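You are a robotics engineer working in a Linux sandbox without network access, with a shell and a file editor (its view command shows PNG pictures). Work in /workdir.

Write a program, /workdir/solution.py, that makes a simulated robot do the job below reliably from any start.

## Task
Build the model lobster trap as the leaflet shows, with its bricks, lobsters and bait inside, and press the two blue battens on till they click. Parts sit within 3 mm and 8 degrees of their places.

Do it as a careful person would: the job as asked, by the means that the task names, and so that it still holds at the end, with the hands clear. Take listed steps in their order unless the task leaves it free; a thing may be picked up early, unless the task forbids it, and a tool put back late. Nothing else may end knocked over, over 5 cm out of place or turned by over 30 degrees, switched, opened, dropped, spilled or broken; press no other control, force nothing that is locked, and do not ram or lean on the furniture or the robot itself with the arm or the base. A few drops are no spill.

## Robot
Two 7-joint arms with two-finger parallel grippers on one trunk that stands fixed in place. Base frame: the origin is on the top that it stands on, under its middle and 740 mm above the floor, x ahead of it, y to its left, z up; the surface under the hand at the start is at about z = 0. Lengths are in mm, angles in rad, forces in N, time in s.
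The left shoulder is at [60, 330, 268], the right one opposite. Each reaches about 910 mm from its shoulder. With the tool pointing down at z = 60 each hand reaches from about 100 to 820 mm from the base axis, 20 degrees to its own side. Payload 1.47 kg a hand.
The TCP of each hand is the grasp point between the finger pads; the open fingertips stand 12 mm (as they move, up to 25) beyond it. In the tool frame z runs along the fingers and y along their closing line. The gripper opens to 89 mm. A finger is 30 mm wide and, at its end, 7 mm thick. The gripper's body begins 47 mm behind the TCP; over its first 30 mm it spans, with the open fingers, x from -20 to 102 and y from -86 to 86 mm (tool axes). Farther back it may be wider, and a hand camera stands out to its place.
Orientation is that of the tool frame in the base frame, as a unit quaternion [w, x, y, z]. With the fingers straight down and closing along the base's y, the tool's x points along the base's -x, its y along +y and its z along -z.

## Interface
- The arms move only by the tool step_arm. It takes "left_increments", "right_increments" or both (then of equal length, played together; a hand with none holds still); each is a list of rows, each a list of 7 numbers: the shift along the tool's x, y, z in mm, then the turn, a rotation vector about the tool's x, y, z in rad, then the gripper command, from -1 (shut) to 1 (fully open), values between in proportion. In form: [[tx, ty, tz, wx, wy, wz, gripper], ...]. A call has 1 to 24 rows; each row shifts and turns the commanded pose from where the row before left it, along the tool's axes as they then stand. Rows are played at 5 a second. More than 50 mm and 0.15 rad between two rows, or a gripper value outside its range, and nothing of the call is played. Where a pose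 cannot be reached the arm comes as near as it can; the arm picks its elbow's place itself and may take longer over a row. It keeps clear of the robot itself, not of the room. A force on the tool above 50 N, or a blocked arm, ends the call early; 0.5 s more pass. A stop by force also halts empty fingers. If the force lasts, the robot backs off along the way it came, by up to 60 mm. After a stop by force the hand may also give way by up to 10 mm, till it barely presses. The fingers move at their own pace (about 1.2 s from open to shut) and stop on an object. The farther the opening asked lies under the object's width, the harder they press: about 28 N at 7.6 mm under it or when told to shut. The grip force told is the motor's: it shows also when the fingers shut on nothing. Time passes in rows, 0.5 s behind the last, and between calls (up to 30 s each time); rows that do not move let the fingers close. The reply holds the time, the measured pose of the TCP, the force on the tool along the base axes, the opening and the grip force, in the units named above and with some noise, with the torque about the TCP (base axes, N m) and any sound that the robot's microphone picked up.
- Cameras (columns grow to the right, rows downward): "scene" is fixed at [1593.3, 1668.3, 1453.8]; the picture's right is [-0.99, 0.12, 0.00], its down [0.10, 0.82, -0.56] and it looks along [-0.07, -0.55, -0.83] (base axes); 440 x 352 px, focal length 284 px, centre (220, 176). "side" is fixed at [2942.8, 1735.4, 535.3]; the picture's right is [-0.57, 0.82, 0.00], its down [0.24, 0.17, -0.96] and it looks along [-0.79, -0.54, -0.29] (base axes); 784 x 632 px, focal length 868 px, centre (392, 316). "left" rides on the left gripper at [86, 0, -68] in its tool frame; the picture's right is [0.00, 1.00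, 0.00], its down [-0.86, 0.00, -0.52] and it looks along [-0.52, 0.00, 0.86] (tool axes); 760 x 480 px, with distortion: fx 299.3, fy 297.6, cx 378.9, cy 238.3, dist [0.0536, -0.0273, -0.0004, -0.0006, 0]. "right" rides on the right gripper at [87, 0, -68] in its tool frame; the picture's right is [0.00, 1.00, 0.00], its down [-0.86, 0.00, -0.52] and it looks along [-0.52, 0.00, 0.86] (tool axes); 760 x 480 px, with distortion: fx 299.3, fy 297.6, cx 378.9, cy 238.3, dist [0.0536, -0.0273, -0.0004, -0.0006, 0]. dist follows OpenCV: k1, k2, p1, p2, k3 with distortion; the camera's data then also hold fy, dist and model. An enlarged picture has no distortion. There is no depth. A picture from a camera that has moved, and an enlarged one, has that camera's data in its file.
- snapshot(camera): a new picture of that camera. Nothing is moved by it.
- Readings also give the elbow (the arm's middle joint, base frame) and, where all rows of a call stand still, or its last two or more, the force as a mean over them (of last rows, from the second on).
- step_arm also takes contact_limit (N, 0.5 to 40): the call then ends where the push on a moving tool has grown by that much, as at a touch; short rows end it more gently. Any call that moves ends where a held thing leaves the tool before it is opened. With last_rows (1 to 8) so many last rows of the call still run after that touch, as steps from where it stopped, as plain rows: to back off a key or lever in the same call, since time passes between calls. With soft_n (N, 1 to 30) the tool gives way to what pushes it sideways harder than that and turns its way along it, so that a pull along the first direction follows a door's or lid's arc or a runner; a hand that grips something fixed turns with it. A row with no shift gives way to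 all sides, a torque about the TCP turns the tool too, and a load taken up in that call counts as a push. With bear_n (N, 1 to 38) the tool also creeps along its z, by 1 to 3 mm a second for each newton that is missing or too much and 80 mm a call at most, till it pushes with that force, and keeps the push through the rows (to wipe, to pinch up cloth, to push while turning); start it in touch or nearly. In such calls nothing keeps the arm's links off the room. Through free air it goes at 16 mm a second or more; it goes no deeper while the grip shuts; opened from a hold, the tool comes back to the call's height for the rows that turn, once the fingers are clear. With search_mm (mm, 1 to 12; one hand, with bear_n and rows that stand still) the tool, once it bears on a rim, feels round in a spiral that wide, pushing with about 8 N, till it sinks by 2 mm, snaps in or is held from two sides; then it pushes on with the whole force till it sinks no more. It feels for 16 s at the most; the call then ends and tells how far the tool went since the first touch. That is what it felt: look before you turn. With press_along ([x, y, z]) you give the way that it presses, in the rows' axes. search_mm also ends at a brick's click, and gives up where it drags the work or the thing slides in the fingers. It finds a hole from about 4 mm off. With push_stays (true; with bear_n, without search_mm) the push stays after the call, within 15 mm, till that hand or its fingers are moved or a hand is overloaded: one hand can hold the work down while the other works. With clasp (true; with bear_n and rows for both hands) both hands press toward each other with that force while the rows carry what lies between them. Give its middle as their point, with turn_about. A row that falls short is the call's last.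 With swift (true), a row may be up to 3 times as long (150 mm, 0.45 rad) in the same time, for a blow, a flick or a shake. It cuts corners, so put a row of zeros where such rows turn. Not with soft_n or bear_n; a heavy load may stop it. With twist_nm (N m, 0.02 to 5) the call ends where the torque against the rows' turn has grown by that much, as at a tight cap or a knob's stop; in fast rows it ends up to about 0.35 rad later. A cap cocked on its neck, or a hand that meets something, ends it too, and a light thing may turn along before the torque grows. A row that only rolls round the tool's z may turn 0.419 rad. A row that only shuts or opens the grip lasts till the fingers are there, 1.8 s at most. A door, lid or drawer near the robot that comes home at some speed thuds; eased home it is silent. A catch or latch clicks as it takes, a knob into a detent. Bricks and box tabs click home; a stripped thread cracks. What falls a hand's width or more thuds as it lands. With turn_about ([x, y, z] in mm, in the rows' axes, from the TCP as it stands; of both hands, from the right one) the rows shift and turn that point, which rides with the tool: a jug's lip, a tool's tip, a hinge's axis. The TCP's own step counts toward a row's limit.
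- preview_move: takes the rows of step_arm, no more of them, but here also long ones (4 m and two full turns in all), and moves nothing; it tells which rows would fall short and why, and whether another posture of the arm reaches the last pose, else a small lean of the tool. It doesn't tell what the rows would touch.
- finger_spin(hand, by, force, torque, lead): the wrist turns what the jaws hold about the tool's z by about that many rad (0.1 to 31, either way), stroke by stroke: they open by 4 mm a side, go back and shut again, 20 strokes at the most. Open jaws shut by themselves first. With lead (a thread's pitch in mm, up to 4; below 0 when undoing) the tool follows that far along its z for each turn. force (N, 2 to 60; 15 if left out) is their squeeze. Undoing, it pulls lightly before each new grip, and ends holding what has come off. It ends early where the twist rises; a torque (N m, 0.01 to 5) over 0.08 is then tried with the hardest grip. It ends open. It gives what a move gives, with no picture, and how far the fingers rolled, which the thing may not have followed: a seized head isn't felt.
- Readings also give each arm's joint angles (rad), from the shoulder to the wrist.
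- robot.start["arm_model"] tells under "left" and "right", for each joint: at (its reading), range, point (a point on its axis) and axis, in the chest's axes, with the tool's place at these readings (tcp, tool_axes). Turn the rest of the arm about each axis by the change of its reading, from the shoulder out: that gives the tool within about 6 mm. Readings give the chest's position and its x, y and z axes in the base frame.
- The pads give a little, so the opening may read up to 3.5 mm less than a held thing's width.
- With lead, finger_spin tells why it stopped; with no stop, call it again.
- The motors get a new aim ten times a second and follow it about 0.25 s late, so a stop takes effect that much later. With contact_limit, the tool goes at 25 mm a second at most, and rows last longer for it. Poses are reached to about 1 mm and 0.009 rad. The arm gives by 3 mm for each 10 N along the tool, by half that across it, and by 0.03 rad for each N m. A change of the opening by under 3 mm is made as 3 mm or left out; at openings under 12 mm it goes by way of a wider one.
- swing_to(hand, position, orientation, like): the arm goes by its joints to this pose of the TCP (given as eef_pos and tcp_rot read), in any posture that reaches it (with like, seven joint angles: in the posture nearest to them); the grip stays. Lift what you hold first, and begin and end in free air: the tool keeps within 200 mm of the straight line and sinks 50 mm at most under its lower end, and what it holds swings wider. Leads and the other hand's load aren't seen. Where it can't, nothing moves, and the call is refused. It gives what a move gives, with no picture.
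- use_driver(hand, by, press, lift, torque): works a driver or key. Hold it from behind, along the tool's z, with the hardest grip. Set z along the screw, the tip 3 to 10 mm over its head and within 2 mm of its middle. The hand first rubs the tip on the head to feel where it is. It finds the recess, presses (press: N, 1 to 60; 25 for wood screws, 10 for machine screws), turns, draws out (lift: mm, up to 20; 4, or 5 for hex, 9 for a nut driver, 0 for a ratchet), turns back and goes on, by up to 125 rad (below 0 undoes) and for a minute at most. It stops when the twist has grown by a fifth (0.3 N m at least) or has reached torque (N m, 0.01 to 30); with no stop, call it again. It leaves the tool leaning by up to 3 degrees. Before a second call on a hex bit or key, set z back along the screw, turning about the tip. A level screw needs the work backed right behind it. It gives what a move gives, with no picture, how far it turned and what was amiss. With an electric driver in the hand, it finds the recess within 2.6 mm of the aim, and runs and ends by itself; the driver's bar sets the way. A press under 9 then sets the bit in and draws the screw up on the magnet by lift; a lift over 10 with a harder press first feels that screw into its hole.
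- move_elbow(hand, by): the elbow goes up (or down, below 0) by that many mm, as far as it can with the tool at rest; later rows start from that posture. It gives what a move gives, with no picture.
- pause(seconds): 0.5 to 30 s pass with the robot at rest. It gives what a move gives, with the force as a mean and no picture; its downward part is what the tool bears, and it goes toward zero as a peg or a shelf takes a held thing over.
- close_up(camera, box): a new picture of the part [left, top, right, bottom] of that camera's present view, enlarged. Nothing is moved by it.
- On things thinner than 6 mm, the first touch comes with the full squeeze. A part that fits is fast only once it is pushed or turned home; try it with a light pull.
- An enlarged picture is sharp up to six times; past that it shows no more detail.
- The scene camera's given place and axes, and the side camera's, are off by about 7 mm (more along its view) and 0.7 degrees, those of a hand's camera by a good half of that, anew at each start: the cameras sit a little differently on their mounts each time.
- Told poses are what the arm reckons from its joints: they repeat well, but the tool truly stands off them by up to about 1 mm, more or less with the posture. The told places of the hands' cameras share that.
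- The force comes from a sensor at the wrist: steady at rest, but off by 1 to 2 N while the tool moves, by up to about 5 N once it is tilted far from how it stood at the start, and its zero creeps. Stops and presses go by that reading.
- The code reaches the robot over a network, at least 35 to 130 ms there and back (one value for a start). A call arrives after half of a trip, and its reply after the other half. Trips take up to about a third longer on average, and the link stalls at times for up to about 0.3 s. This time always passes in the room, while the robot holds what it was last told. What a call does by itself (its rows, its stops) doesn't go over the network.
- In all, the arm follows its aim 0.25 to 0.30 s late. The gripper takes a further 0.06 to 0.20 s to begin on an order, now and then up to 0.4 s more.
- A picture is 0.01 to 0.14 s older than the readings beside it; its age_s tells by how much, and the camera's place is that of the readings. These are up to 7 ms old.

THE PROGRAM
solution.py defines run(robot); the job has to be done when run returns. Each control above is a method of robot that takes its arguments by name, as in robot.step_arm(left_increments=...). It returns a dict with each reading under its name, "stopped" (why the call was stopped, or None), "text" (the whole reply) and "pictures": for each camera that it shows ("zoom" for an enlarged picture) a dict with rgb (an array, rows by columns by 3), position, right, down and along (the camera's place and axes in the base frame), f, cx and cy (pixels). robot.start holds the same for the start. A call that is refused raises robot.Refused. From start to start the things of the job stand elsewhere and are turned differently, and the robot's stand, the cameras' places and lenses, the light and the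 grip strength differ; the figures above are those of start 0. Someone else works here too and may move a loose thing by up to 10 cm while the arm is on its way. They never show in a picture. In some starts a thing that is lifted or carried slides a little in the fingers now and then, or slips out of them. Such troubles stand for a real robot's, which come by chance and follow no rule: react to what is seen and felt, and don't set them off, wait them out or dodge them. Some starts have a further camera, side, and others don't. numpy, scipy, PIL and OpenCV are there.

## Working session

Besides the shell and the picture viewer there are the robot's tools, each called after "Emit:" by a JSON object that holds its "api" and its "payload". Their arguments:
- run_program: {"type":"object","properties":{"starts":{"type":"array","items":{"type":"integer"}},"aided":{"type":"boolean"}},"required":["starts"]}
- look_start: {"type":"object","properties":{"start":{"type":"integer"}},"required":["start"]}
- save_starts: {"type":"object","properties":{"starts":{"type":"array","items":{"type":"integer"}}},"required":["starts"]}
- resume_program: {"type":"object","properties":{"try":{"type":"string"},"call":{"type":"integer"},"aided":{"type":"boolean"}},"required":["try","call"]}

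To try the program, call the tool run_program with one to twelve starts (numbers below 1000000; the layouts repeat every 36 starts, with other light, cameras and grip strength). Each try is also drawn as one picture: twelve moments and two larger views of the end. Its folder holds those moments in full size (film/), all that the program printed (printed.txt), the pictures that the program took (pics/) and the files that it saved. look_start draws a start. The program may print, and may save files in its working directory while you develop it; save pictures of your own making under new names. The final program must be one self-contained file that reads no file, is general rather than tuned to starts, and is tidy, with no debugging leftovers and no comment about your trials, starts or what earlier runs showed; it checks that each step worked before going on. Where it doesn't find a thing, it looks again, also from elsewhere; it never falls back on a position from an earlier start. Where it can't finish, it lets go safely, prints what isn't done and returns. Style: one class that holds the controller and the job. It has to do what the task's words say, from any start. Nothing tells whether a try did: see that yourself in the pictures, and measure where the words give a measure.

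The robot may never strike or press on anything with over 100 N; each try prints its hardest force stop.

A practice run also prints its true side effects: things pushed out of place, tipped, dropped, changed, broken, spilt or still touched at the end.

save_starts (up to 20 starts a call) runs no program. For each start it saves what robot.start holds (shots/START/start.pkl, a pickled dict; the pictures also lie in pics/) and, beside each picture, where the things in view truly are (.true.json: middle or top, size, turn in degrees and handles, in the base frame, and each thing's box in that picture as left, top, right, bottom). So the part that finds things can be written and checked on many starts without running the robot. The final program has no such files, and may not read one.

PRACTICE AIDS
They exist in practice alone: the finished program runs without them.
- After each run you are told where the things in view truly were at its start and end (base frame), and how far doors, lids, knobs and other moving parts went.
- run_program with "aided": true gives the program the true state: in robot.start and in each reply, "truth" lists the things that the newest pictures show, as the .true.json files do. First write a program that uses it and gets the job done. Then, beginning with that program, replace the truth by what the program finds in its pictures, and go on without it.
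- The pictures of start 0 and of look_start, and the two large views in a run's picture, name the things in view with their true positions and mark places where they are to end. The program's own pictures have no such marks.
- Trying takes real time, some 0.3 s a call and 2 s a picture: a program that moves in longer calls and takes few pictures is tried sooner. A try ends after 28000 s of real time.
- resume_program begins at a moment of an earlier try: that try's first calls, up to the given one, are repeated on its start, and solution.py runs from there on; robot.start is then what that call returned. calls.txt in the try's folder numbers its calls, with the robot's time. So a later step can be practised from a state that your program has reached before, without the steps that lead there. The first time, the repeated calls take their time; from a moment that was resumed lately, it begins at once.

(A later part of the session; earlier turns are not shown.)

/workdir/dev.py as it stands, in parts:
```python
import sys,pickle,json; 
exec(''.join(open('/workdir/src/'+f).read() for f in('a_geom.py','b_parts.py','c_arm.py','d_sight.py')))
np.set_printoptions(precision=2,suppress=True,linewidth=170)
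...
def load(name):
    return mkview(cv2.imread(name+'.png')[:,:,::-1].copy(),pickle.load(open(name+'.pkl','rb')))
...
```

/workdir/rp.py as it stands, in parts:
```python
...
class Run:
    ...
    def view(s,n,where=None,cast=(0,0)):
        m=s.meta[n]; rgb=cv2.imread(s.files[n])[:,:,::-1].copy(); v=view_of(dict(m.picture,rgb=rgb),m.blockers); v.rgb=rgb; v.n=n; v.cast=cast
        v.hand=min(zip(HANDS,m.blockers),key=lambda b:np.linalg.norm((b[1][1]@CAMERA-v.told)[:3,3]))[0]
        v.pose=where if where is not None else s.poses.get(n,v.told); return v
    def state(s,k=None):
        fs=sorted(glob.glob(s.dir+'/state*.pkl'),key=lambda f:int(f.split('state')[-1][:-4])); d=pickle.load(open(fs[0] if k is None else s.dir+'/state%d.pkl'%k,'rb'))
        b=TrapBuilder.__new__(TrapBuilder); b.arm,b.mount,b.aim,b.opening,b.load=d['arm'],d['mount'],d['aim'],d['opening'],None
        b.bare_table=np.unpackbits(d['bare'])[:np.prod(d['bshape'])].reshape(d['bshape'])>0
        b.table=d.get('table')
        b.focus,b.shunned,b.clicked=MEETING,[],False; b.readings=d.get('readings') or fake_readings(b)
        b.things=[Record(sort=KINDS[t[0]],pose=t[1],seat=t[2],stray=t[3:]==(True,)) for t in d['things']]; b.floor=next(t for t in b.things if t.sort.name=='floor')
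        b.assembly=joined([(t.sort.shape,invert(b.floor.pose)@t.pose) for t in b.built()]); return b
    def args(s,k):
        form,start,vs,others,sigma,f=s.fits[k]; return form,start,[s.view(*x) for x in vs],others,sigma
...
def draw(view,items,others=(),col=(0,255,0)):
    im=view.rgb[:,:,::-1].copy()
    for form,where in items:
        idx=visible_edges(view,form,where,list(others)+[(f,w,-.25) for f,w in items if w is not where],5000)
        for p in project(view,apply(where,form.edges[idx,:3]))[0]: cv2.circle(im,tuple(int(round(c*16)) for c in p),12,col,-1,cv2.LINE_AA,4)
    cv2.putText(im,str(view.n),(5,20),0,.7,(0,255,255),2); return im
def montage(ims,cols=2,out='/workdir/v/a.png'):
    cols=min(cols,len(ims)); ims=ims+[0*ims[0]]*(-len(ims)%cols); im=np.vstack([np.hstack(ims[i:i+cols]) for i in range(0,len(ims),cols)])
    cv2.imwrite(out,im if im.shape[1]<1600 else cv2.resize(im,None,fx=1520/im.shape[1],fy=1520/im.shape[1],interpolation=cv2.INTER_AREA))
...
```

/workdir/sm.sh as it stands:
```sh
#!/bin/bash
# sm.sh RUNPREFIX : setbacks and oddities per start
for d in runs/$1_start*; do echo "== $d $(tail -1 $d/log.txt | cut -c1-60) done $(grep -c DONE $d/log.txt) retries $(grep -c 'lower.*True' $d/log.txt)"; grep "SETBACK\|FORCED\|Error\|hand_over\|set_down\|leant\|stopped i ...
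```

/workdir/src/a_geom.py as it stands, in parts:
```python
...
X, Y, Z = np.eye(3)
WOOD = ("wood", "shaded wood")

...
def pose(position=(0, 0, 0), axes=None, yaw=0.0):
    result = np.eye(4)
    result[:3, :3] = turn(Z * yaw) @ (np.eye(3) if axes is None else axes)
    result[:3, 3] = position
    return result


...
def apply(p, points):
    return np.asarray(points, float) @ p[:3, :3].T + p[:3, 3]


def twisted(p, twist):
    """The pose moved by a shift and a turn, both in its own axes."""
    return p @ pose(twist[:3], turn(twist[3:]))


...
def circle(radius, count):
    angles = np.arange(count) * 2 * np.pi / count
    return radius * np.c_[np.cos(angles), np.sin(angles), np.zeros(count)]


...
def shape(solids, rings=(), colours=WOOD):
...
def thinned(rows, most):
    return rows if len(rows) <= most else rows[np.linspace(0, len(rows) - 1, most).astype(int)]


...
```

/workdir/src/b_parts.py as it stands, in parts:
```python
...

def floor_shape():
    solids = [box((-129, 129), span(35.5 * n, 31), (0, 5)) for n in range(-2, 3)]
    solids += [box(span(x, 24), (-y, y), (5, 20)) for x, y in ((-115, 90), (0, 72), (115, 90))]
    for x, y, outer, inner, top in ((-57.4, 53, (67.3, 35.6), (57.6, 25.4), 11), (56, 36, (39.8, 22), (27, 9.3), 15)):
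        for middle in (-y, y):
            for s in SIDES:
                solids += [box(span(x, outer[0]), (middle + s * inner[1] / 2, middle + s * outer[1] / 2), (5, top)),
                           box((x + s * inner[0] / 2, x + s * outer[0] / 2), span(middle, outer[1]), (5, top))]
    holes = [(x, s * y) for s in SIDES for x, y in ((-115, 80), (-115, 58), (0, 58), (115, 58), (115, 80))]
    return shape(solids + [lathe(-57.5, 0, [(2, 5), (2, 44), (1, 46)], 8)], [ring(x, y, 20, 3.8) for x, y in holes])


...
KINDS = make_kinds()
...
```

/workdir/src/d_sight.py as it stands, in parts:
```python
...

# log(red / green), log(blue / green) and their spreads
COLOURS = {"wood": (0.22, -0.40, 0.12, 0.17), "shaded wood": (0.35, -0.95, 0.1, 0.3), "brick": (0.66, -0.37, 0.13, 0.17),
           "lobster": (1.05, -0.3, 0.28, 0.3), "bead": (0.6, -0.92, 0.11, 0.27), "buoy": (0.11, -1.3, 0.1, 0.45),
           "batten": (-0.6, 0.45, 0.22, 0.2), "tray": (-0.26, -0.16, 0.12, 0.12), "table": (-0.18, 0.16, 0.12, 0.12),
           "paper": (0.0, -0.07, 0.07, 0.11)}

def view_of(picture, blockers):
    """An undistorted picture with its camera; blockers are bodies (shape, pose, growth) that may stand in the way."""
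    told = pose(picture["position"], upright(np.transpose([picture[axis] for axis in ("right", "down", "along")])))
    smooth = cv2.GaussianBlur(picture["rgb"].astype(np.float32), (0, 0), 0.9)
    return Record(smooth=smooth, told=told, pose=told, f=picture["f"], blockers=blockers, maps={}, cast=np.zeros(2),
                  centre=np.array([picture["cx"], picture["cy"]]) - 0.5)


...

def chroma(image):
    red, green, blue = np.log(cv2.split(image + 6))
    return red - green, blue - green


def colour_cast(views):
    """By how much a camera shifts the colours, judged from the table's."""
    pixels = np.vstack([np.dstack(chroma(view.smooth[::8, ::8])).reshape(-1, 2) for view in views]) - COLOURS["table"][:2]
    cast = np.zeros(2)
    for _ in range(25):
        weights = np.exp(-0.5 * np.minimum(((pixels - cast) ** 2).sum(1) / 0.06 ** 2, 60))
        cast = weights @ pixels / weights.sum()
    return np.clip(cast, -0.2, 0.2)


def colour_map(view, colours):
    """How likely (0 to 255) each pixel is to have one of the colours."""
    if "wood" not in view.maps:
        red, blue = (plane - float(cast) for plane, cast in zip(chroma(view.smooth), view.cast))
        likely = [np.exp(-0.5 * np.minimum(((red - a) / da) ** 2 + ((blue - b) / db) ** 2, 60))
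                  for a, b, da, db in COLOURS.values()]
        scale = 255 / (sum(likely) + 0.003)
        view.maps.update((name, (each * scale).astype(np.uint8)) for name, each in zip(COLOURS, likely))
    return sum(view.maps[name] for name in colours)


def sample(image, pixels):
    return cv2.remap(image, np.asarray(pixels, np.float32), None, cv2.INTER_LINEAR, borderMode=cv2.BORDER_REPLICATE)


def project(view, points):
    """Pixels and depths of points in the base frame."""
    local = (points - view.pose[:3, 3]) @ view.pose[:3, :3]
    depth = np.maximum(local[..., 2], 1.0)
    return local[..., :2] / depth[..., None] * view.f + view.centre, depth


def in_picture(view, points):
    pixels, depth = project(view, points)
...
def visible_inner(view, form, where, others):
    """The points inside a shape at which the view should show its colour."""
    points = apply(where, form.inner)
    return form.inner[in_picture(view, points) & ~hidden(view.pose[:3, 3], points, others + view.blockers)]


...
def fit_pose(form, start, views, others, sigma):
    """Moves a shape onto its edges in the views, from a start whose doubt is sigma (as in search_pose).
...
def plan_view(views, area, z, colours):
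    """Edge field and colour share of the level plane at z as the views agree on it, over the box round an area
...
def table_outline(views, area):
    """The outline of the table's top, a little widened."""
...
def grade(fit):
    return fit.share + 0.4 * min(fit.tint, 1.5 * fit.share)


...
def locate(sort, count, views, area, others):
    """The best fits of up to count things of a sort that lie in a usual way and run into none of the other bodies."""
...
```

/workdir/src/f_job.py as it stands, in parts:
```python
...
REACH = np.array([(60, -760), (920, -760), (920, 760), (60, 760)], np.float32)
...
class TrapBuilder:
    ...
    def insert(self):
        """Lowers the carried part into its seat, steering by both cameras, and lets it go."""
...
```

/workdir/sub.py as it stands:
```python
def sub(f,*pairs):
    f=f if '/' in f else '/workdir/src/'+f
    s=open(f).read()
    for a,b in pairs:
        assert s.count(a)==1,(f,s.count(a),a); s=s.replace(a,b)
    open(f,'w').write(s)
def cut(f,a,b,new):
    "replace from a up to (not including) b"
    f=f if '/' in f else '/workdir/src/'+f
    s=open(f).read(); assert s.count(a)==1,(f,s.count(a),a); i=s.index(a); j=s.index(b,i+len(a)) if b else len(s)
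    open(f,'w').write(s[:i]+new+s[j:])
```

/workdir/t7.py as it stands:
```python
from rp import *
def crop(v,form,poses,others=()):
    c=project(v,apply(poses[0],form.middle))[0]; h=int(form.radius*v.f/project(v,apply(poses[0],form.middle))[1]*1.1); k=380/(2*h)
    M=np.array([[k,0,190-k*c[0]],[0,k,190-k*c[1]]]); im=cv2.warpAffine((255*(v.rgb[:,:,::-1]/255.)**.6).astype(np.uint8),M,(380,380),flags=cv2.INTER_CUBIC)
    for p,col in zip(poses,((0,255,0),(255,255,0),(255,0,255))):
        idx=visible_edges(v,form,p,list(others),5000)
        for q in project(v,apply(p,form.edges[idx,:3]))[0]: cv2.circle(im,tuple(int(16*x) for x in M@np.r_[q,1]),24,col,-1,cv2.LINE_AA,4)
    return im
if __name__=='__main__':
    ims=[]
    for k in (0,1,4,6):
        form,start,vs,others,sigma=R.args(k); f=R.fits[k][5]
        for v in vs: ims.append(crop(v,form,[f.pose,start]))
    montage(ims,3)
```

```bash
cd /workdir; ./sm.sh 015 140 14
```

```text
== runs/015_start1 464 867 83 1670  END rss 313 done 17 retries 0
214 455 57 801 SETBACK the end frame slipped out of the fingers
== runs/015_start10 462 837 82 1669  END rss 313 done 17 retries 2
== runs/015_start11 527 1020 91 1826  END rss 318 done 17 retries 0
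136 310 51 536 SETBACK the brick isn't where it was
318 644 72 1111 SETBACK swing_to was refused: it found no way there; nothing moved
331 670 73 1161 SETBACK swing_to was refused: it found no way there; nothing moved
343 696 74 1209 SETBACK swing_to was refused: it found no way there; nothing moved
345 698 74 1211 set_down [ 578.13 -184.67 33.3 ]
== runs/015_start12 358 823 69 1381  END rss 314 done 3 retries 0
53 165 42 281 SETBACK the bead isn't where it was
141 336 51 576 SETBACK the brick or the trap has moved
156 370 53 638 SETBACK the brick isn't to be seen in the hand
171 403 54 698 SETBACK the brick isn't to be seen in the hand
173 406 54 701 set_down [564. 254.43 35.99]
210 489 57 836 SETBACK the brick or the trap has moved
225 524 58 901 SETBACK the brick isn't to be seen in the hand
242 559 60 964 SETBACK the brick isn't to be seen in the hand
244 562 60 967 set_down [564.42 253.83 36.19]
278 640 63 1085 SETBACK the brick isn't to be seen in the hand
293 673 64 1144 SETBACK the brick isn't to be seen in the hand
308 706 65 1205 SETBACK the brick isn't to be seen in the hand
310 708 65 1209 set_down [564.42 253.07 35.09]
343 784 68 1323 SETBACK the brick isn't to be seen in the hand
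== runs/015_start23 584 1095 98 1893  END rss 315 done 16 retries 1
126 306 47 540 SETBACK the brick isn't where it was
404 804 81 1465 SETBACK there is no free way for the arm
458 893 86 1646 SETBACK swing_to was refused: it found no way there; nothing moved
470 914 87 1671 SETBACK swing_to was refused: it found no way there; nothing moved
484 935 89 1697 SETBACK swing_to was refused: it found no way there; nothing moved
497 956 90 1724 SETBACK swing_to was refused: it found no way there; nothing moved
511 977 92 1749 SETBACK swing_to was refused: it found no way there; nothing moved
524 998 93 1775 SETBACK swing_to was refused: it found no way there; nothing moved
538 1019 94 1800 SETBACK swing_to was refused: it found no way there; nothing moved
550 1039 95 1823 SETBACK swing_to was refused: it found no way there; nothing moved
564 1060 97 1849 SETBACK swing_to was refused: it found no way there; nothing moved
577 1081 98 1877 SETBACK swing_to was refused: it found no way there; nothing moved
== runs/015_start3 746 1531 148 2760  END rss 514 done 16 retries 3
164 375 55 718 set_down [492.5 145. -0.28]
395 838 99 1582 set_down [492.5 145. 7.72]
407 869 107 1653 SETBACK the fingers can't get at the lath
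462 983 119 1842 SETBACK there is no free way for the arm
477 1017 122 1886 SETBACK swing_to was refused: it found no way there; nothing moved
501 1068 124 1964 SETBACK there is no free way for the arm
514 1096 125 2025 SETBACK there is no free way for the arm
527 1123 126 2086 SETBACK there is no free way for the arm
529 1126 126 2091 set_down [154.4 176.31 28.44]
569 1222 130 2239 SETBACK there is no free way for the arm
582 1249 131 2304 SETBACK there is no free way for the arm
620 1316 134 2485 SETBACK swing_to was refused: it found no way there; nothing moved
635 1343 136 2518 SETBACK swing_to was refused: it found no way there; nothing moved
649 1365 137 2548 SETBACK swing_to was refused: it found no way there; nothing moved
== runs/015_start4 511 971 89 1827  END rss 319 done 17 retries 0
130 305 50 564 SETBACK the brick or the trap has moved
162 368 53 676 SETBACK the brick isn't where it was
403 781 81 1426 set_down [272.25 527.75 15. ]
== runs/015_start6 503 958 85 1748  END rss 313 done 17 retries 0
122 279 44 483 SETBACK the brick slipped out of the fingers
372 720 72 1285 > step l 24 [570.3 579.6 157.4] e [-0.8 -1.1 0.5] F [0.3 0.4 0.2] g 39.7 q3 0.28 q7 -2.27 L24 the left upper arm leant on so
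377 730 73 1301 > step l 19 8 [571. 580.6 67. ] e [-0.8 -1. -1.8] F [0.4 0.5 0.4] g 39.7 q3 0.27 q7 -2.34 L20 the left upper arm leant on so
379 731 73 1304 > step l 2 8 [569.8 577.8 60.7] e [ 0.8 -0.1 0.2] F [0.5 0.4 0.3] g 39.7 q3 0.27 q7 -2.35 L20 the left upper arm leant on so
380 734 73 1308 > step l 10 8 [570.5 579.5 34.5] e [ 3.4 -0.7 -4.8] F [0.3 0.3 0.1] g 39.7 q3 0.26 q7 -2.37 L18 the left upper arm leant on 
380 734 73 1308 SETBACK the fingers don't get round the buoy
381 737 73 1311 > step l 12 [570.5 579.1 165.9] e [-0.2 -0. 0.8] F [0.3 0.4 0.1] g 39.7 q3 0.30 q7 -2.25 L25 the left upper arm leant on som
393 762 74 1344 > step l 2 8 [569. 579.1 60. ] e [ 0.2 0.2 -0.2] F [0.3 0.2 0.4] g 39.7 q3 -0.10 q7 0.67 L11 the left upper arm leant on som
394 764 74 1348 > step l 10 8 [569.6 579.7 30.7] e [-1. 0.8 -2.2] F [0.2 0.3 0.3] g 39.7 q3 -0.09 q7 0.64 L7 the left upper arm leant on som
395 766 74 1351 > step l 1 [569.2 579.5 30.3] e [-0.8 0.4 -1.7] F [0.3 0.3 0.5] g 29.6 q3 -0.09 q7 0.64 L7 the left upper arm leant on somet
396 768 74 1357 > step l 12 [568.7 578.2 169.8] e [-1.1 -0.1 -0.2] F [0.3 0.3 0.1] g 29.6 q3 -0.09 q7 0.78 L20 the left upper arm leant on s
415 800 77 1428 SETBACK the batten isn't where it was
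460 881 81 1590 SETBACK the batten slipped out of the fingers
== runs/015_start9 477 919 89 1723  END rss 313 done 17 retries 1
127 297 51 539 SETBACK the brick slipped out of the fingers
337 682 76 1215 SETBACK the lath slipped out of the fingers
```

```bash
cd /workdir && awk '$1>=118 && $1<=171' runs/015_start12/log.txt | grep "#\|SETB\|plan\|watch" | grep -v "tray\|leaflet\|locate" | sed 's/  */ /g' | cut -c1-150 | head -50; cat cr.py
```

```text
119 289 48 500 #65 floor [43, 44] sh 0.83 ti 0.64 n 980 d [ 0.15 -0.01 -0.05] deg [ 0.01 -0.02 -0.01]
119 289 48 500 #66 lobster [43, 44] sh 0.73 ti 0.79 n 338 d [0.16 0.08 0.11] deg [-0.16 -0.78 0.29]
119 289 48 500 #67 lobster [43, 44] sh 0.73 ti 0.79 n 336 d [0.16 0.12 0.15] deg [-0.24 -0.78 0.27]
125 297 48 513 #68 floor [46] sh 0.86 ti 0.60 n 993 d [-0.22 -0.13 -0.56] deg [ 0.05 0.03 -0. ]
125 297 48 513 #69 floor [45] sh 0.83 ti 0.63 n 947 d [-0.05 -0.02 0.31] deg [-0.04 0.01 -0. ]
125 297 48 513 #70 lobster [45, 46] sh 0.73 ti 0.87 n 469 d [-0.28 -0.02 0.53] deg [-0.93 -0.3 0.21]
125 297 50 515 plan left 1.55 56 66 [563.09 254.79 26.54] z [ 0. -0. -1.] to [ 541.25 -103.26 14. ] z [ 0. -0. -1.] True
126 304 50 521 watch right brick [ 541.25 -103.26 23. ] [ 0. 0. -12.61]
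129 314 51 532 #71 brick [47] sh 0.76 ti 0.79 n 98 d [0.41 0.06 0.03] deg [-0. 0.02 -0.03]
131 319 51 539 #72 brick [48] sh 0.60 ti 0.34 n 98 d [-0.08 -0.03 0.04] deg [-0. 0.01 -0.01]
136 330 51 559 watch right brick [ 541.25 -103.26 23. ] [ 0. 0. -12.61]
138 330 51 562 #73 floor [50] sh 0.84 ti 0.62 n 971 d [ 0.4 -0.25 0.14] deg [ 0.08 0.07 -0.01]
138 330 51 562 #74 floor [49] sh 0.76 ti 0.59 n 811 d [-0.25 0.47 0.33] deg [ 0.05 0.01 -0.02]
138 330 51 562 #75 brick [49, 50] sh 0.63 ti 0.21 n 124 d [-0.38 0.01 -0.05] deg [ 0.06 0.5 -0.01]
138 330 51 562 #76 brick [49, 50] sh 0.67 ti 0.20 n 125 d [-0.48 -0.05 -0.15] deg [ 0.03 1.38 -0. ]
138 330 51 563 #77 brick [49, 50] sh 0.68 ti 0.20 n 124 d [-0.49 -0.05 -0.16] deg [ 0.03 1.51 -0. ]
141 336 51 575 #78 floor [51, 52] sh 0.80 ti 0.55 n 983 d [ 0.09 0.01 -0.08] deg [ 0.05 0.05 -0.02]
141 336 51 575 #79 brick [51, 52] sh 0.51 ti 0.14 n 113 d [-0.1 -0.03 -0.38] deg [-0.02 0.12 0. ]
141 336 51 575 #80 brick [51, 52] sh 0.52 ti 0.14 n 116 d [-0.11 0.02 -0.49] deg [0. 0.44 0.02]
141 336 51 576 #81 brick [51, 52] sh 0.51 ti 0.14 n 117 d [-0.12 0.01 -0.52] deg [0.01 0.59 0.02]
141 336 51 576 SETBACK the brick or the trap has moved
151 357 52 613 #82 floor [53, 54, 55] sh 0.84 ti 0.67 n 1734 d [-0.74 -0.01 0.04] deg [ 0.06 0.07 -0.01]
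153 365 52 627 watch right brick [ 540.55 -103.01 23. ] [ 0.06 -0.09 -12.78]
156 370 52 638 #83 floor [57] sh 0.82 ti 0.66 n 1006 d [0.84 0.15 0.39] deg [0.13 0.06 0.06]
156 370 52 638 #84 floor [56] sh 0.76 ti 0.61 n 801 d [-0.03 -0.25 -0.08] deg [ 0.01 -0. -0.09]
156 370 53 638 #85 brick [56, 57] sh 0.53 ti 0.23 n 113 d [-0.02 -0.02 -0.26] deg [ 0.01 0.14 -0.02]
156 370 53 638 #86 brick [56, 57] sh 0.53 ti 0.22 n 110 d [-0.04 -0. -0.2 ] deg [-0.02 -0.97 -0.01]
156 370 53 638 #87 brick [56, 57] sh 0.53 ti 0.22 n 110 d [-0.19 0. -0.25] deg [-0.07 -2.59 -0.01]
156 370 53 638 SETBACK the brick isn't to be seen in the hand
166 390 53 673 #88 floor [58, 59, 60] sh 0.82 ti 0.67 n 1729 d [-0.72 0.12 0.17] deg [0.03 0.05 0.02]
168 398 53 686 watch right brick [ 540.6 -102.94 23. ] [ 0.06 -0.09 -12.78]
171 403 54 697 #89 floor [62] sh 0.82 ti 0.66 n 1005 d [0.91 0. 0.4 ] deg [0.13 0.07 0.04]
171 403 54 698 #90 floor [61] sh 0.77 ti 0.57 n 807 d [-0.26 -0.31 -0.06] deg [ 0.01 0. -0.03]
171 403 54 698 #91 brick [61, 62] sh 0.54 ti 0.19 n 115 d [-0.12 0.03 -0.15] deg [ 0.03 0.21 -0. ]
171 403 54 698 #92 brick [61, 62] sh 0.54 ti 0.19 n 113 d [-0.12 0.01 -0.04] deg [-0.01 -1.06 -0.01]
171 403 54 698 #93 brick [61, 62] sh 0.54 ti 0.19 n 112 d [-0.34 0.03 -0.16] deg [-0.06 -2.87 0. ]
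171 403 54 698 SETBACK the brick isn't to be seen in the hand
"cr.py RUN k.. : crops of logged fits (start in red, fit in green)"
from t7 import *
R=Run(sys.argv[1]); ims=[]
for k in map(int,sys.argv[2:]):
    form,start,vs,others,sigma=R.args(k)
    for v in vs[:3]: ims.append(crop(v,form,[R.fits[k][5].pose,start],others))
montage(ims,4 if len(ims)>3 else 3)
```

```bash
cd /workdir && python - <<'E'
from rp import *
R=Run('015_start12')
ims=[]
for k in (72,79):
    form,start,vs,others,sigma=R.args(k)
    for v in vs:
        ims.append(draw(v,[(form,R.fits[k][5].pose)],others))
        p=project(v,apply(R.fits[k][5].pose,form.middle))[0].astype(int); print(v.cast,v.rgb[p[1]-10,p[0]],np.array(chroma(v.smooth))[:,p[1]-10,p[0]]-v.cast)
ims.append((np.dstack([colour_map(vs[0],c) for c in (('batten',),('wood','shaded wood'),('brick','lobster'))])))
montage(ims)
E
```

```text
[ 0.04 -0.07] [114  42   9] [ 0.85 -1.05]
[ 0.04 -0.07] [116  43   6] [ 0.85 -1.27]
[ 0.04 -0.07] [55 25  0] [ 0.63 -1.44]
```

View /workdir/v/a.png

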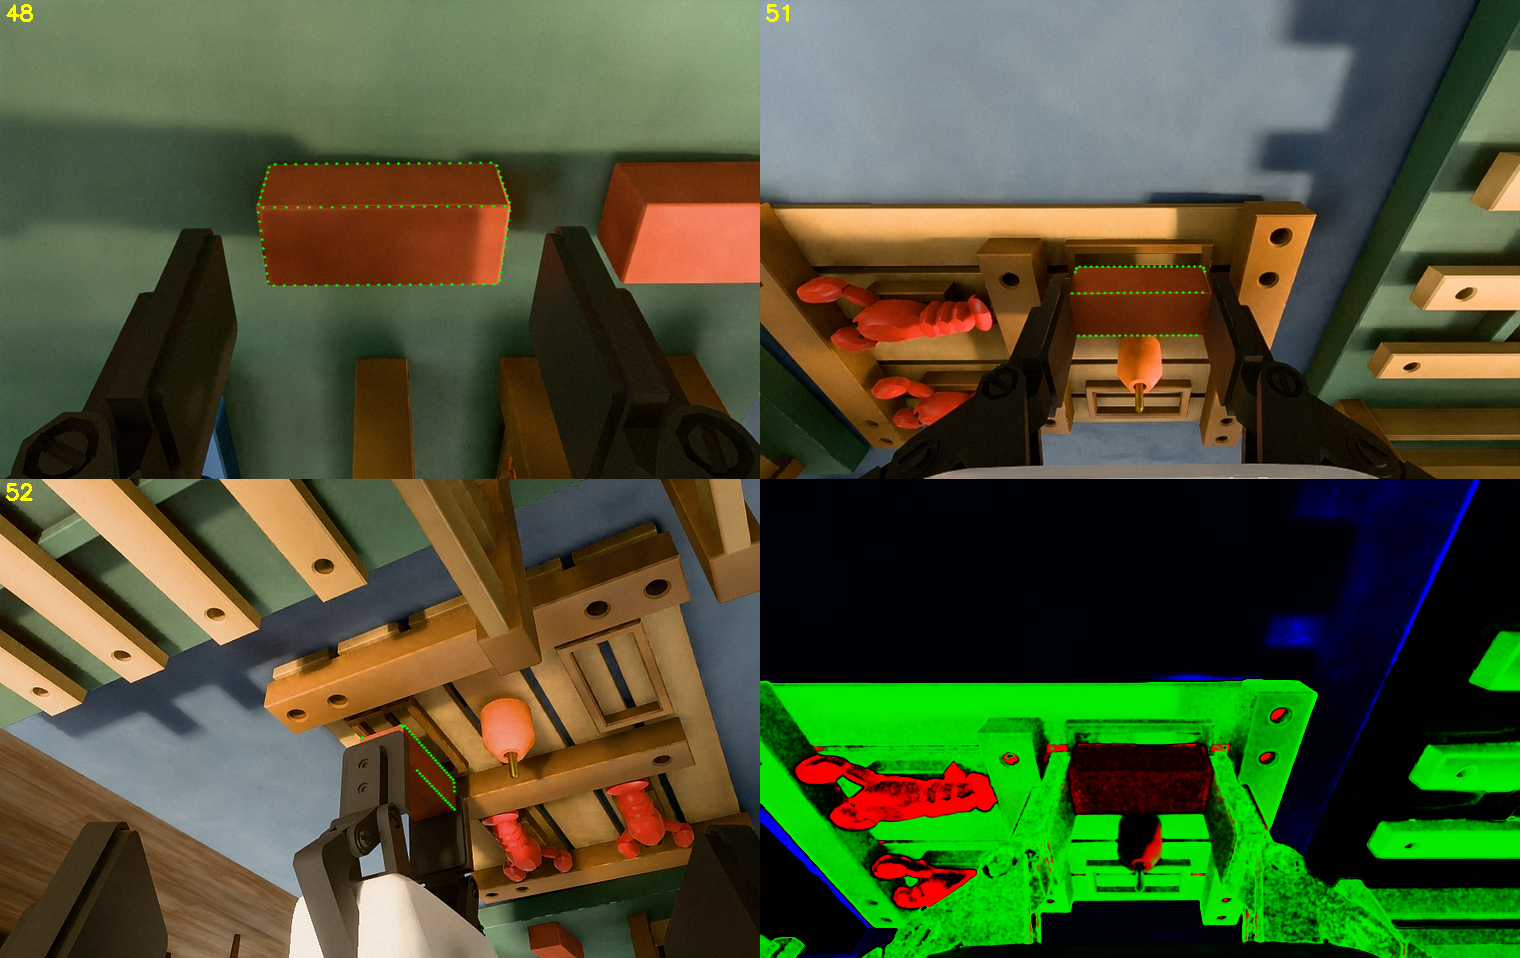

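```bash
cd /workdir && cat > cs.py <<'E'
"collect pixel colours of well fitted parts -> v/cols.pkl"
from rp import *
import collections
out=collections.defaultdict(list)
for d in sorted(glob.glob('runs/01[2-9]_start*')):
    R=Run(d[5:]); seen=set(); cnt=collections.Counter()
    names={len(k.shape.edges):n for n,k in KINDS.items()}
    for k in np.random.default_rng(0).permutation(len(R.fits)):
        form,start,vs,others,sigma,f=R.fits[k]
        name=[n for n,s in KINDS.items() if len(s.shape.solids)==len(form.solids) and abs(s.shape.radius-form.radius)<1]
        name=name[0] if name else 'floor'
        if name in('leaflet',) or f.share<0.5 or len(vs)>4: continue
        if name in('side panel','end frame','net frame','lath','floor'): name='wood'
        for x in vs:
            if (x[0],name) in seen or cnt[name]>=14 or len(x)<3: continue
            seen.add((x[0],name)); cnt[name]+=1
            v=R.view(*x); P=apply(f.pose,visible_inner(v,form,f.pose,others))
            if len(P): out[name].append(np.c_[sample(v.smooth,project(v,thinned(P,16))[0][None])[0],np.tile(v.cast,(min(len(P),16),1))])
pickle.dump({k:np.vstack(v) for k,v in out.items()},open('v/cols.pkl','wb'))
print({k:sum(map(len,v)) for k,v in out.items()})
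E
time python cs.py; python -c "import matplotlib" 
```

```text
{'lobster': 6048, 'wood': 5975, 'bead': 3883, 'brick': 4645, 'batten': 4066, 'buoy': 3392, 'tray': 2971}
real	0m37.786s
user	0m33.675s
sys	0m2.485s
Traceback (most recent call last):
  File "<string>", line 1, in <module>
    import matplotlib
ModuleNotFoundError: No module named 'matplotlib'
```

```bash
cd /workdir && cat > cs2.py <<'E'
from rp import *
D=pickle.load(open('v/cols.pkl','rb'))
im=np.full((760,1500,3),255,np.uint8)
col={'wood':(60,140,180),'lobster':(200,0,200),'bead':(0,160,0),'brick':(0,0,255),'batten':(255,0,0),'buoy':(0,220,220),'tray':(120,120,120)}
A=lambda r,b:(int(250+r*250),int(160-b*210)); B=lambda h,s:(int(780+(h+.3)*450),int(740-s*720))
for n,c in col.items():
    d=D[n][::2]; rgb=d[:,:3]; l=np.log(rgb+6); r=l[:,0]-l[:,1]-d[:,3]; b=l[:,2]-l[:,1]-d[:,4]
    R,Bl=np.exp(r),np.exp(b); h=np.arctan2(np.sqrt(3)*(1-Bl),2*R-1-Bl)/(np.pi/3); s=1-np.minimum(np.minimum(R,Bl),1)/np.maximum(np.maximum(R,Bl),1)
    for x in zip(r,b,h,s): cv2.circle(im,A(*x[:2]),1,c,-1); (x[2]>-.3) and cv2.circle(im,B(*x[2:]),1,c,-1)
    print(n,np.percentile(h,[5,25,50,75,95]),np.percentile(s,[5,25,50,75,95]))
for n,(a,b,da,db) in COLOURS.items(): cv2.ellipse(im,A(a,b),(int(da*500),int(db*420)),0,0,360,(0,0,0),1)
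for h in np.arange(-.2,1.3,.2): cv2.putText(im,'%.1f'%h,B(h,0),0,.5,(0,0,0))
for s in np.arange(.2,1,.2): cv2.putText(im,'%.1f'%s,B(-.3,s),0,.5,(0,0,0))
cv2.imwrite('v/a.png',im)
E
python cs2.py
```

```text
wood [0.47 0.54 0.59 0.62 0.67] [0.36 0.44 0.56 0.76 0.88]
lobster [0.04 0.1  0.12 0.14 0.17] [0.41 0.72 0.84 0.91 0.93]
bead [0.3  0.4  0.43 0.45 0.47] [0.59 0.8  0.87 0.9  0.92]
brick [0.2  0.22 0.24 0.27 0.31] [0.59 0.66 0.73 0.79 0.86]
batten [-2.57 -2.54 -2.51 -2.46 -2.41] [0.34 0.53 0.64 0.73 0.82]
buoy [0.62 0.66 0.77 0.82 0.88] [0.19 0.39 0.55 0.85 0.94]
tray [1.62 2.33 2.43 2.49 2.57] [0.2  0.23 0.25 0.27 0.4 ]
```

View /workdir/v/a.png

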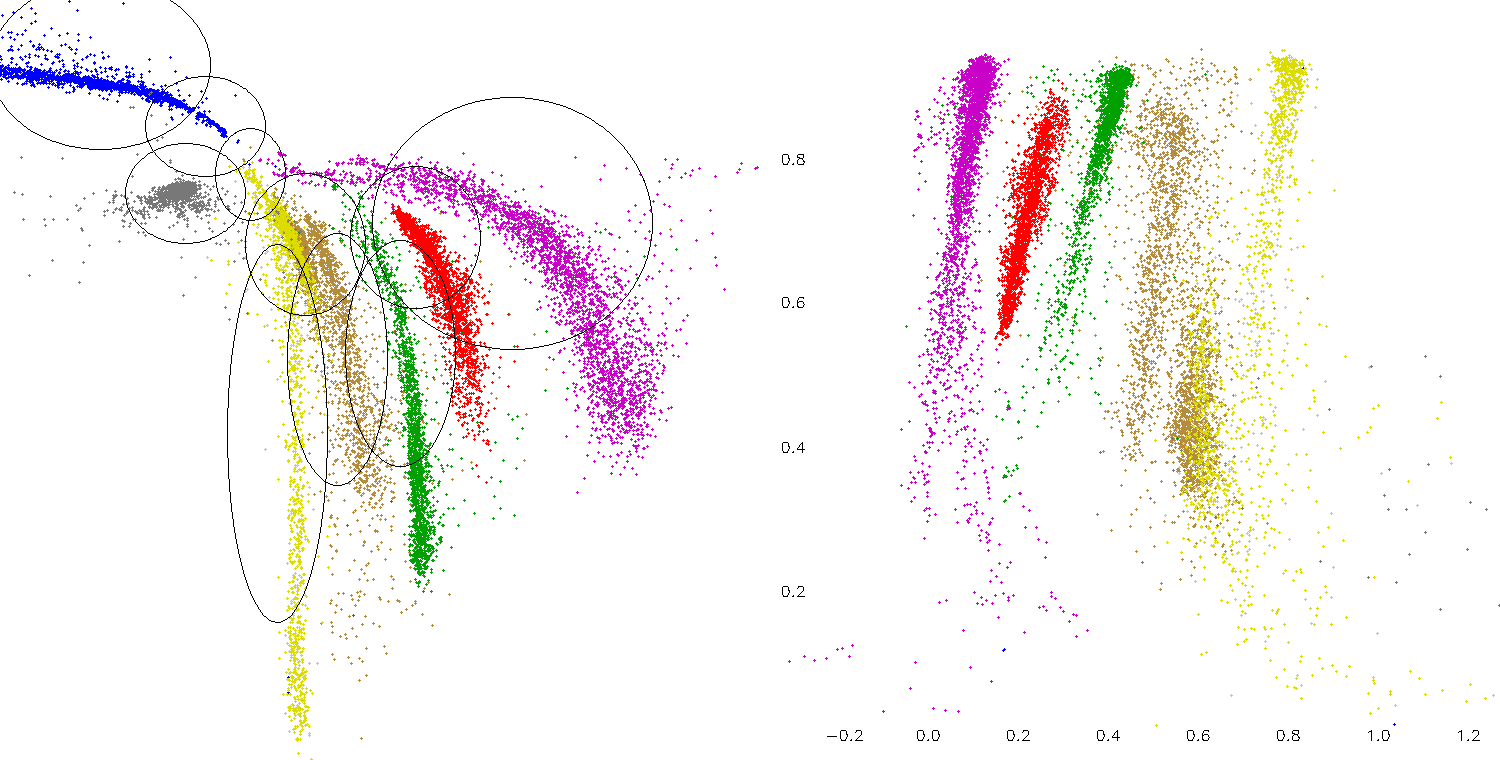

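```bash
cd /workdir && cp -r src src_015 && python - <<'E'
from sub import *
cut('d_sight.py','# log(red / green)','def view_of','''# the hue (degrees) and saturation of each colour at its palest and at its deepest, and the spread round them
COLOURS = {"wood": (35, 0.35, 33, 0.88, 0.05), "lobster": (1, 0.45, 8, 0.93, 0.045), "brick": (11, 0.55, 18, 0.88, 0.035),
           "bead": (19, 0.62, 26, 0.93, 0.035), "buoy": (45, 0.55, 48, 0.95, 0.045), "batten": (210, 0.55, 210, 0.9, 0.07),
           "tray": (140, 0.22, 145, 0.4, 0.07), "table": (210, 0.22, 210, 0.35, 0.07), "paper": (0, 0, 50, 0.1, 0.06)}
TABLE_CHROMA = (-0.18, 0.16)  # log(red / green), log(blue / green)


''')
cut('d_sight.py','def chroma(image)','def sample(','''def colour_cast(views):
    """By how much a camera shifts the chroma, judged from the table's."""
    pixels = np.log(np.vstack([view.smooth[::8, ::8].reshape(-1, 3) for view in views]) + 6)
    pixels, cast = pixels[:, ::2] - pixels[:, 1:2] - TABLE_CHROMA, np.zeros(2)
    for _ in range(25):
        weights = np.exp(-0.5 * np.minimum(((pixels - cast) ** 2).sum(1) / 0.06 ** 2, 60))
        cast = weights @ pixels / weights.sum()
    return np.clip(cast, -0.2, 0.2)


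@lru_cache(maxsize=None)
def colour_table(colours):
    """How likely (0 to 255) each hue and saturation is to be one of the colours."""
    def shade(hue, saturation):
        return saturation * np.exp(1j * np.radians(hue))

    shades, likely = shade(np.arange(361)[:, None, None], np.linspace(0, 1, 101)[:, None]), {}
    for name, (*ends, spread) in COLOURS.items():
        distance = np.abs(shades - np.linspace(shade(*ends[:2]), shade(*ends[2:]), 30)).min(2)
        likely[name] = np.exp(-0.5 * (distance / spread) ** 2)
    return np.uint8(255 * sum(map(likely.get, colours)) / (sum(likely.values()) + 0.003))


def colour_map(view, colours):
    """How likely (0 to 255) each pixel is to have one of the colours."""
    if colours not in view.maps:
        balanced = (view.smooth + 6) * np.exp(-np.insert(view.cast, 1, 0), dtype=np.float32)
        hue, saturation, _ = cv2.split(cv2.cvtColor(balanced, cv2.COLOR_RGB2HSV))
        view.maps[colours] = colour_table(colours)[np.int32(hue + 0.5), np.int32(100 * saturation + 0.5)]
    return view.maps[colours]


''')
sub('b_parts.py',('WOOD),\n' if 0 else 'def floor_shape','def floor_shape'))
sub('a_geom.py',('WOOD = ("wood", "shaded wood")','WOOD = ("wood",)'))
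E
cat > refit.py <<'E'
"refit.py RUN.. : redo a sample of the logged fits with the present code; shares, tints and pose changes per part"
from rp import *
import collections
out=collections.defaultdict(list)
for run in sys.argv[1:]:
    R=Run(run); cnt=collections.Counter()
    for k in np.random.default_rng(0).permutation(len(R.fits)):
        form,start,vs,others,sigma,f=R.fits[k]
        if np.shape(sigma)!=(6,6) or f.share<.4: continue
        name=[n for n,s in KINDS.items() if len(s.shape.solids)==len(form.solids) and abs(s.shape.radius-form.radius)<1]
        name=name[0] if name else 'floor'; cnt[name]+=1
        if cnt[name]>10: continue
        form,start,vs,others,sigma=R.args(k); form.colours=KINDS[name].shape.colours
        g=fit_pose(form,start,vs,others,sigma)
        out[name].append((f.share,g.share,f.tint,g.tint,grade(f),grade(g),np.linalg.norm(apply(f.pose,form.middle)-apply(g.pose,form.middle))))
for n,v in out.items():
    v=np.array(v); print('%-11s'%n,len(v),'mean',v.mean(0),'min',v.min(0)[:6],'max d %.1f'%v[:,6].max())
E
python refit.py 015_start{12,1,4,6} & python refit.py 015_start{9,10,11,23} > v/o.txt; wait; cat v/o.txt
```

```text
brick       40 mean [0.77 0.85 0.6  0.83 1.01 1.18 0.08] min [0.53 0.74 0.19 0.7  0.61 1.02] max d 0.3
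floor       40 mean [0.78 0.78 0.7  0.86 1.06 1.13 0.04] min [0.59 0.6  0.56 0.72 0.87 0.95] max d 0.3
end frame   39 mean [0.83 0.83 0.82 0.86 1.16 1.17 0.02] min [0.73 0.73 0.69 0.71 1.05 1.1 ] max d 0.1
net frame   27 mean [0.81 0.82 0.8  0.96 1.13 1.2  0.03] min [0.66 0.69 0.68 0.92 0.96 1.07] max d 0.1
bead        29 mean [0.84 0.83 0.6  0.77 1.08 1.14 0.02] min [0.77 0.76 0.26 0.56 0.95 1.05] max d 0.1
lobster     40 mean [0.69 0.71 0.84 0.97 1.02 1.1  0.09] min [0.6  0.65 0.61 0.85 0.91 1.03] max d 0.9
tray        9 mean [0.83 0.84 0.95 0.97 1.21 1.23 0.02] min [0.7  0.71 0.91 0.93 1.08 1.1 ] max d 0.1
buoy        29 mean [0.76 0.76 0.89 0.99 1.11 1.16 0.07] min [0.6  0.61 0.7  0.98 0.88 0.97] max d 0.6
batten      36 mean [0.81 0.8  0.83 0.85 1.14 1.14 0.03] min [0.64 0.63 0.57 0.56 0.9  0.91] max d 0.3
lath        30 mean [0.92 0.92 0.88 0.96 1.27 1.31 0.02] min [0.77 0.77 0.8  0.92 1.13 1.16] max d 0.1
side panel  30 mean [0.85 0.85 0.85 0.91 1.19 1.22 0.09] min [0.73 0.73 0.81 0.77 1.07 1.1 ] max d 0.4
floor       40 mean [0.77 0.78 0.72 0.88 1.06 1.13 0.05] min [0.61 0.62 0.51 0.75 0.91 0.97] max d 0.5
side panel  40 mean [0.85 0.84 0.86 0.93 1.19 1.22 0.05] min [0.69 0.7  0.74 0.75 1.04 1.08] max d 0.3
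lobster     40 mean [0.68 0.69 0.8  0.92 1.   1.06 0.08] min [0.6  0.62 0.59 0.74 0.83 0.92] max d 0.6
brick       40 mean [0.88 0.9  0.77 0.85 1.18 1.24 0.05] min [0.67 0.72 0.36 0.59 0.81 0.95] max d 0.4
lath        40 mean [0.93 0.93 0.89 0.97 1.29 1.32 0.02] min [0.87 0.86 0.86 0.92 1.22 1.24] max d 0.2
net frame   31 mean [0.82 0.84 0.81 0.96 1.14 1.23 0.04] min [0.69 0.72 0.57 0.88 0.92 1.07] max d 0.3
buoy        29 mean [0.72 0.73 0.84 0.99 1.06 1.13 0.08] min [0.61 0.64 0.63 0.96 0.92 1.03] max d 0.3
batten      40 mean [0.82 0.81 0.81 0.85 1.14 1.15 0.03] min [0.62 0.59 0.52 0.52 0.84 0.8 ] max d 0.3
end frame   40 mean [0.85 0.85 0.84 0.9  1.19 1.21 0.02] min [0.77 0.75 0.74 0.79 1.1  1.1 ] max d 0.1
tray        14 mean [0.89 0.9  0.93 0.98 1.26 1.29 0.02] min [0.76 0.78 0.91 0.94 1.13 1.17] max d 0.1
bead        28 mean [0.85 0.85 0.71 0.85 1.13 1.2  0.04] min [0.77 0.79 0.38 0.62 0.95 1.04] max d 0.3
```

```bash
cd /workdir && cat t_fall.py | head -40; cat > t21.py <<'E'
"replay the first part of the survey"
from rp import *
for run in sys.argv[1:]:
    R=Run(run); f=sorted(glob.glob(R.dir+'/state*.pkl'),key=lambda f:int(f.split('state')[-1][:-4]))[0]; d=pickle.load(open(f,'rb')); b=R.state()
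    vs=[R.view(n,R.meta[n] and None) for n in range(8)]
    for v in vs: v.pose=v.told; v.cast=d['cast'][v.hand]
    assert np.allclose(colour_cast(vs[:4]),d['cast']['left'],atol=1e-3)
    table=table_outline(vs,REACH); fl=locate(KINDS['floor'],1,vs,table,[])
    for v in vs: v.pose=twisted(v.told,b.mount[v.hand])
    others=[(b.floor.sort.shape,b.floor.pose,0)]; bare=plan_view(vs,REACH,0,('table',))[...,2]>.1
    s=lambda fits:' '.join('%.2f/%.2f%s'%(f.share,f.tint,f.pose[:2,3].round()) for f in fits)
    print(run,'area %.2f bare %.2f'%(cv2.contourArea(np.float32(table))/cv2.contourArea(np.float32(b.table)),bare.sum()/b.bare_table.sum()),s(fl[:2]),'|',s(locate(KINDS['leaflet'],1,vs,table,others)),'|',s(locate(KINDS['tray'],2,vs,table,others)),flush=True)
E
python t21.py 015_start{12,1,4,6,3} 014_start{0,2} & python t21.py 015_start{9,10,11,23} 014_start{5,7,8,22} > v/o.txt; wait; cat v/o.txt;  python t20.py 015_start{12,1,4,6,3} 014_start{0,2} & python t20.py 015_start{9,10,11,23} 014_start{5,7,8,22} > v/o.txt; wait; cat v/o.txt
```

```text
"t_fall.py RUN name x y views.. : offline test of the fallen-part finder"
from t7 import *
def test(run,name,point,ns,state=None):
    R=Run(run); st=state or max(int(f.split('state')[-1][:-4]) for f in glob.glob(R.dir+'/state*.pkl')); b=R.state(st)
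    d=pickle.load(open(R.dir+'/state%d.pkl'%st,'rb'))
    vs=[R.view(n) for n in ns]
    for v in vs: v.pose=twisted(v.told,b.mount[v.hand]); v.cast=d['cast'][v.hand]
    others=[(f,w,0) for f,w in b.bodies()]; t=time.process_time()
    fits=locate_fallen(KINDS[name],vs,b.area_round(np.r_[point,0],260),others)
    print(run,name,'%.1fs'%(time.process_time()-t),[('%.2f/%.2f'%(f.share,f.tint),apply(f.pose,KINDS[name].shape.middle).round(),f.pose[:3,2].round(2)) for f in fits[:3]])
    return [crop(v,KINDS[name].shape,[fits[0].pose]) for v in vs[:2]] if fits else []
if __name__=='__main__':
    montage(test('012_start1','side panel',(387,-245),(103,104,105))+test('012_start6','bead',(506,45),(46,47,49)),4)
015_start12 area 1.00 bare 1.03 0.53/0.97[489. -41.] | 0.86/0.57[278.  -9.] | 0.79/0.79[522. 264.] 0.72/0.65[ 528. -349.]
015_start1 area 1.00 bare 1.02 0.55/0.98[495.  61.] | 0.93/0.66[271.  14.] | 0.68/0.79[488. 361.] 0.69/0.69[ 529. -251.]
015_start4 area 1.00 bare 1.03 0.52/0.96[512.  79.] | 0.88/0.62[289.  -5.] | 0.76/0.77[519. 365.] 0.73/0.68[ 539. -252.]
015_start6 area 1.00 bare 1.03 0.49/0.97[564.  53.] | 0.83/0.66[327. 141.] | 0.83/0.83[520. 365.] 0.74/0.70[ 541. -251.]
015_start3 area 1.00 bare 1.06 0.60/0.96[443. -23.] | 0.72/0.59[ 354. -236.] | 0.80/0.80[251. 202.] 0.79/0.74[ 687. -209.]
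014_start0 area 1.00 bare 1.03 0.47/0.97[494.  73.] | 0.76/0.65[290.  15.] | 0.70/0.84[521. 365.] 0.66/0.69[ 523. -232.]
014_start2 area 1.00 bare 1.03 0.56/0.98[480. -36.] | 0.91/0.63[280. -53.] | 0.82/0.80[521. 262.] 0.73/0.68[ 526. -353.]
015_start9 area 1.00 bare 1.03 0.56/0.98[506.  70.] | 0.91/0.62[298.  -6.] | 0.78/0.82[506. 376.] 0.74/0.68[ 521. -235.]
015_start10 area 1.00 bare 1.03 0.51/0.96[471. -27.] | 0.87/0.65[283. -19.] | 0.77/0.73[499. 264.] 0.68/0.68[ 530. -327.]
015_start11 area 1.00 bare 1.03 0.53/0.97[544.  86.] | 0.91/0.66[281.  -5.] | 0.75/0.81[521. 363.] 0.69/0.64[ 520. -193.]
015_start23 area 1.00 bare 1.04 0.53/0.98[464.   8.] | 0.68/0.62[ 350. -230.] 0.50/0.67[ 207. -362.] | 0.76/0.79[251. 201.] 0.72/0.71[ 670. -202.]
014_start5 area 1.00 bare 1.02 0.47/0.98[526.  23.] | 0.87/0.59[286. -28.] | 0.79/0.84[520. 314.] 0.76/0.70[ 529. -270.]
014_start7 area 1.00 bare 1.02 0.49/0.98[471.  56.] | 0.90/0.62[307.   9.] | 0.76/0.77[512. 365.] 0.73/0.69[ 524. -245.]
014_start8 area 1.00 bare 1.05 0.60/0.97[ 504. -121.] | 0.79/0.60[307. -11.] 0.55/0.68[114. -20.] | 0.80/0.82[519. 165.] 0.74/0.70[ 522. -426.]
014_start22 area 1.00 bare 1.03 0.49/0.98[520.  52.] | 0.90/0.59[280.  35.] | 0.77/0.68[ 523. -251.] 0.72/0.81[504. 371.]
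015_start12 missing [] [] 41s
015_start1 missing [] [] 40s
015_start4 missing [] [] 41s
015_start6 missing [] [] 41s
015_start3 missing [] [] 38s
014_start0 missing [] [] 40s
014_start2 missing [] [] 38s
015_start9 missing [] [] 41s
015_start10 missing [] [] 40s
015_start11 missing [] [] 41s
015_start23 missing [] [] 39s
014_start5 missing [] [] 41s
014_start7 missing [] [] 40s
014_start8 missing [] [] 39s
014_start22 missing [] [] 37s
```

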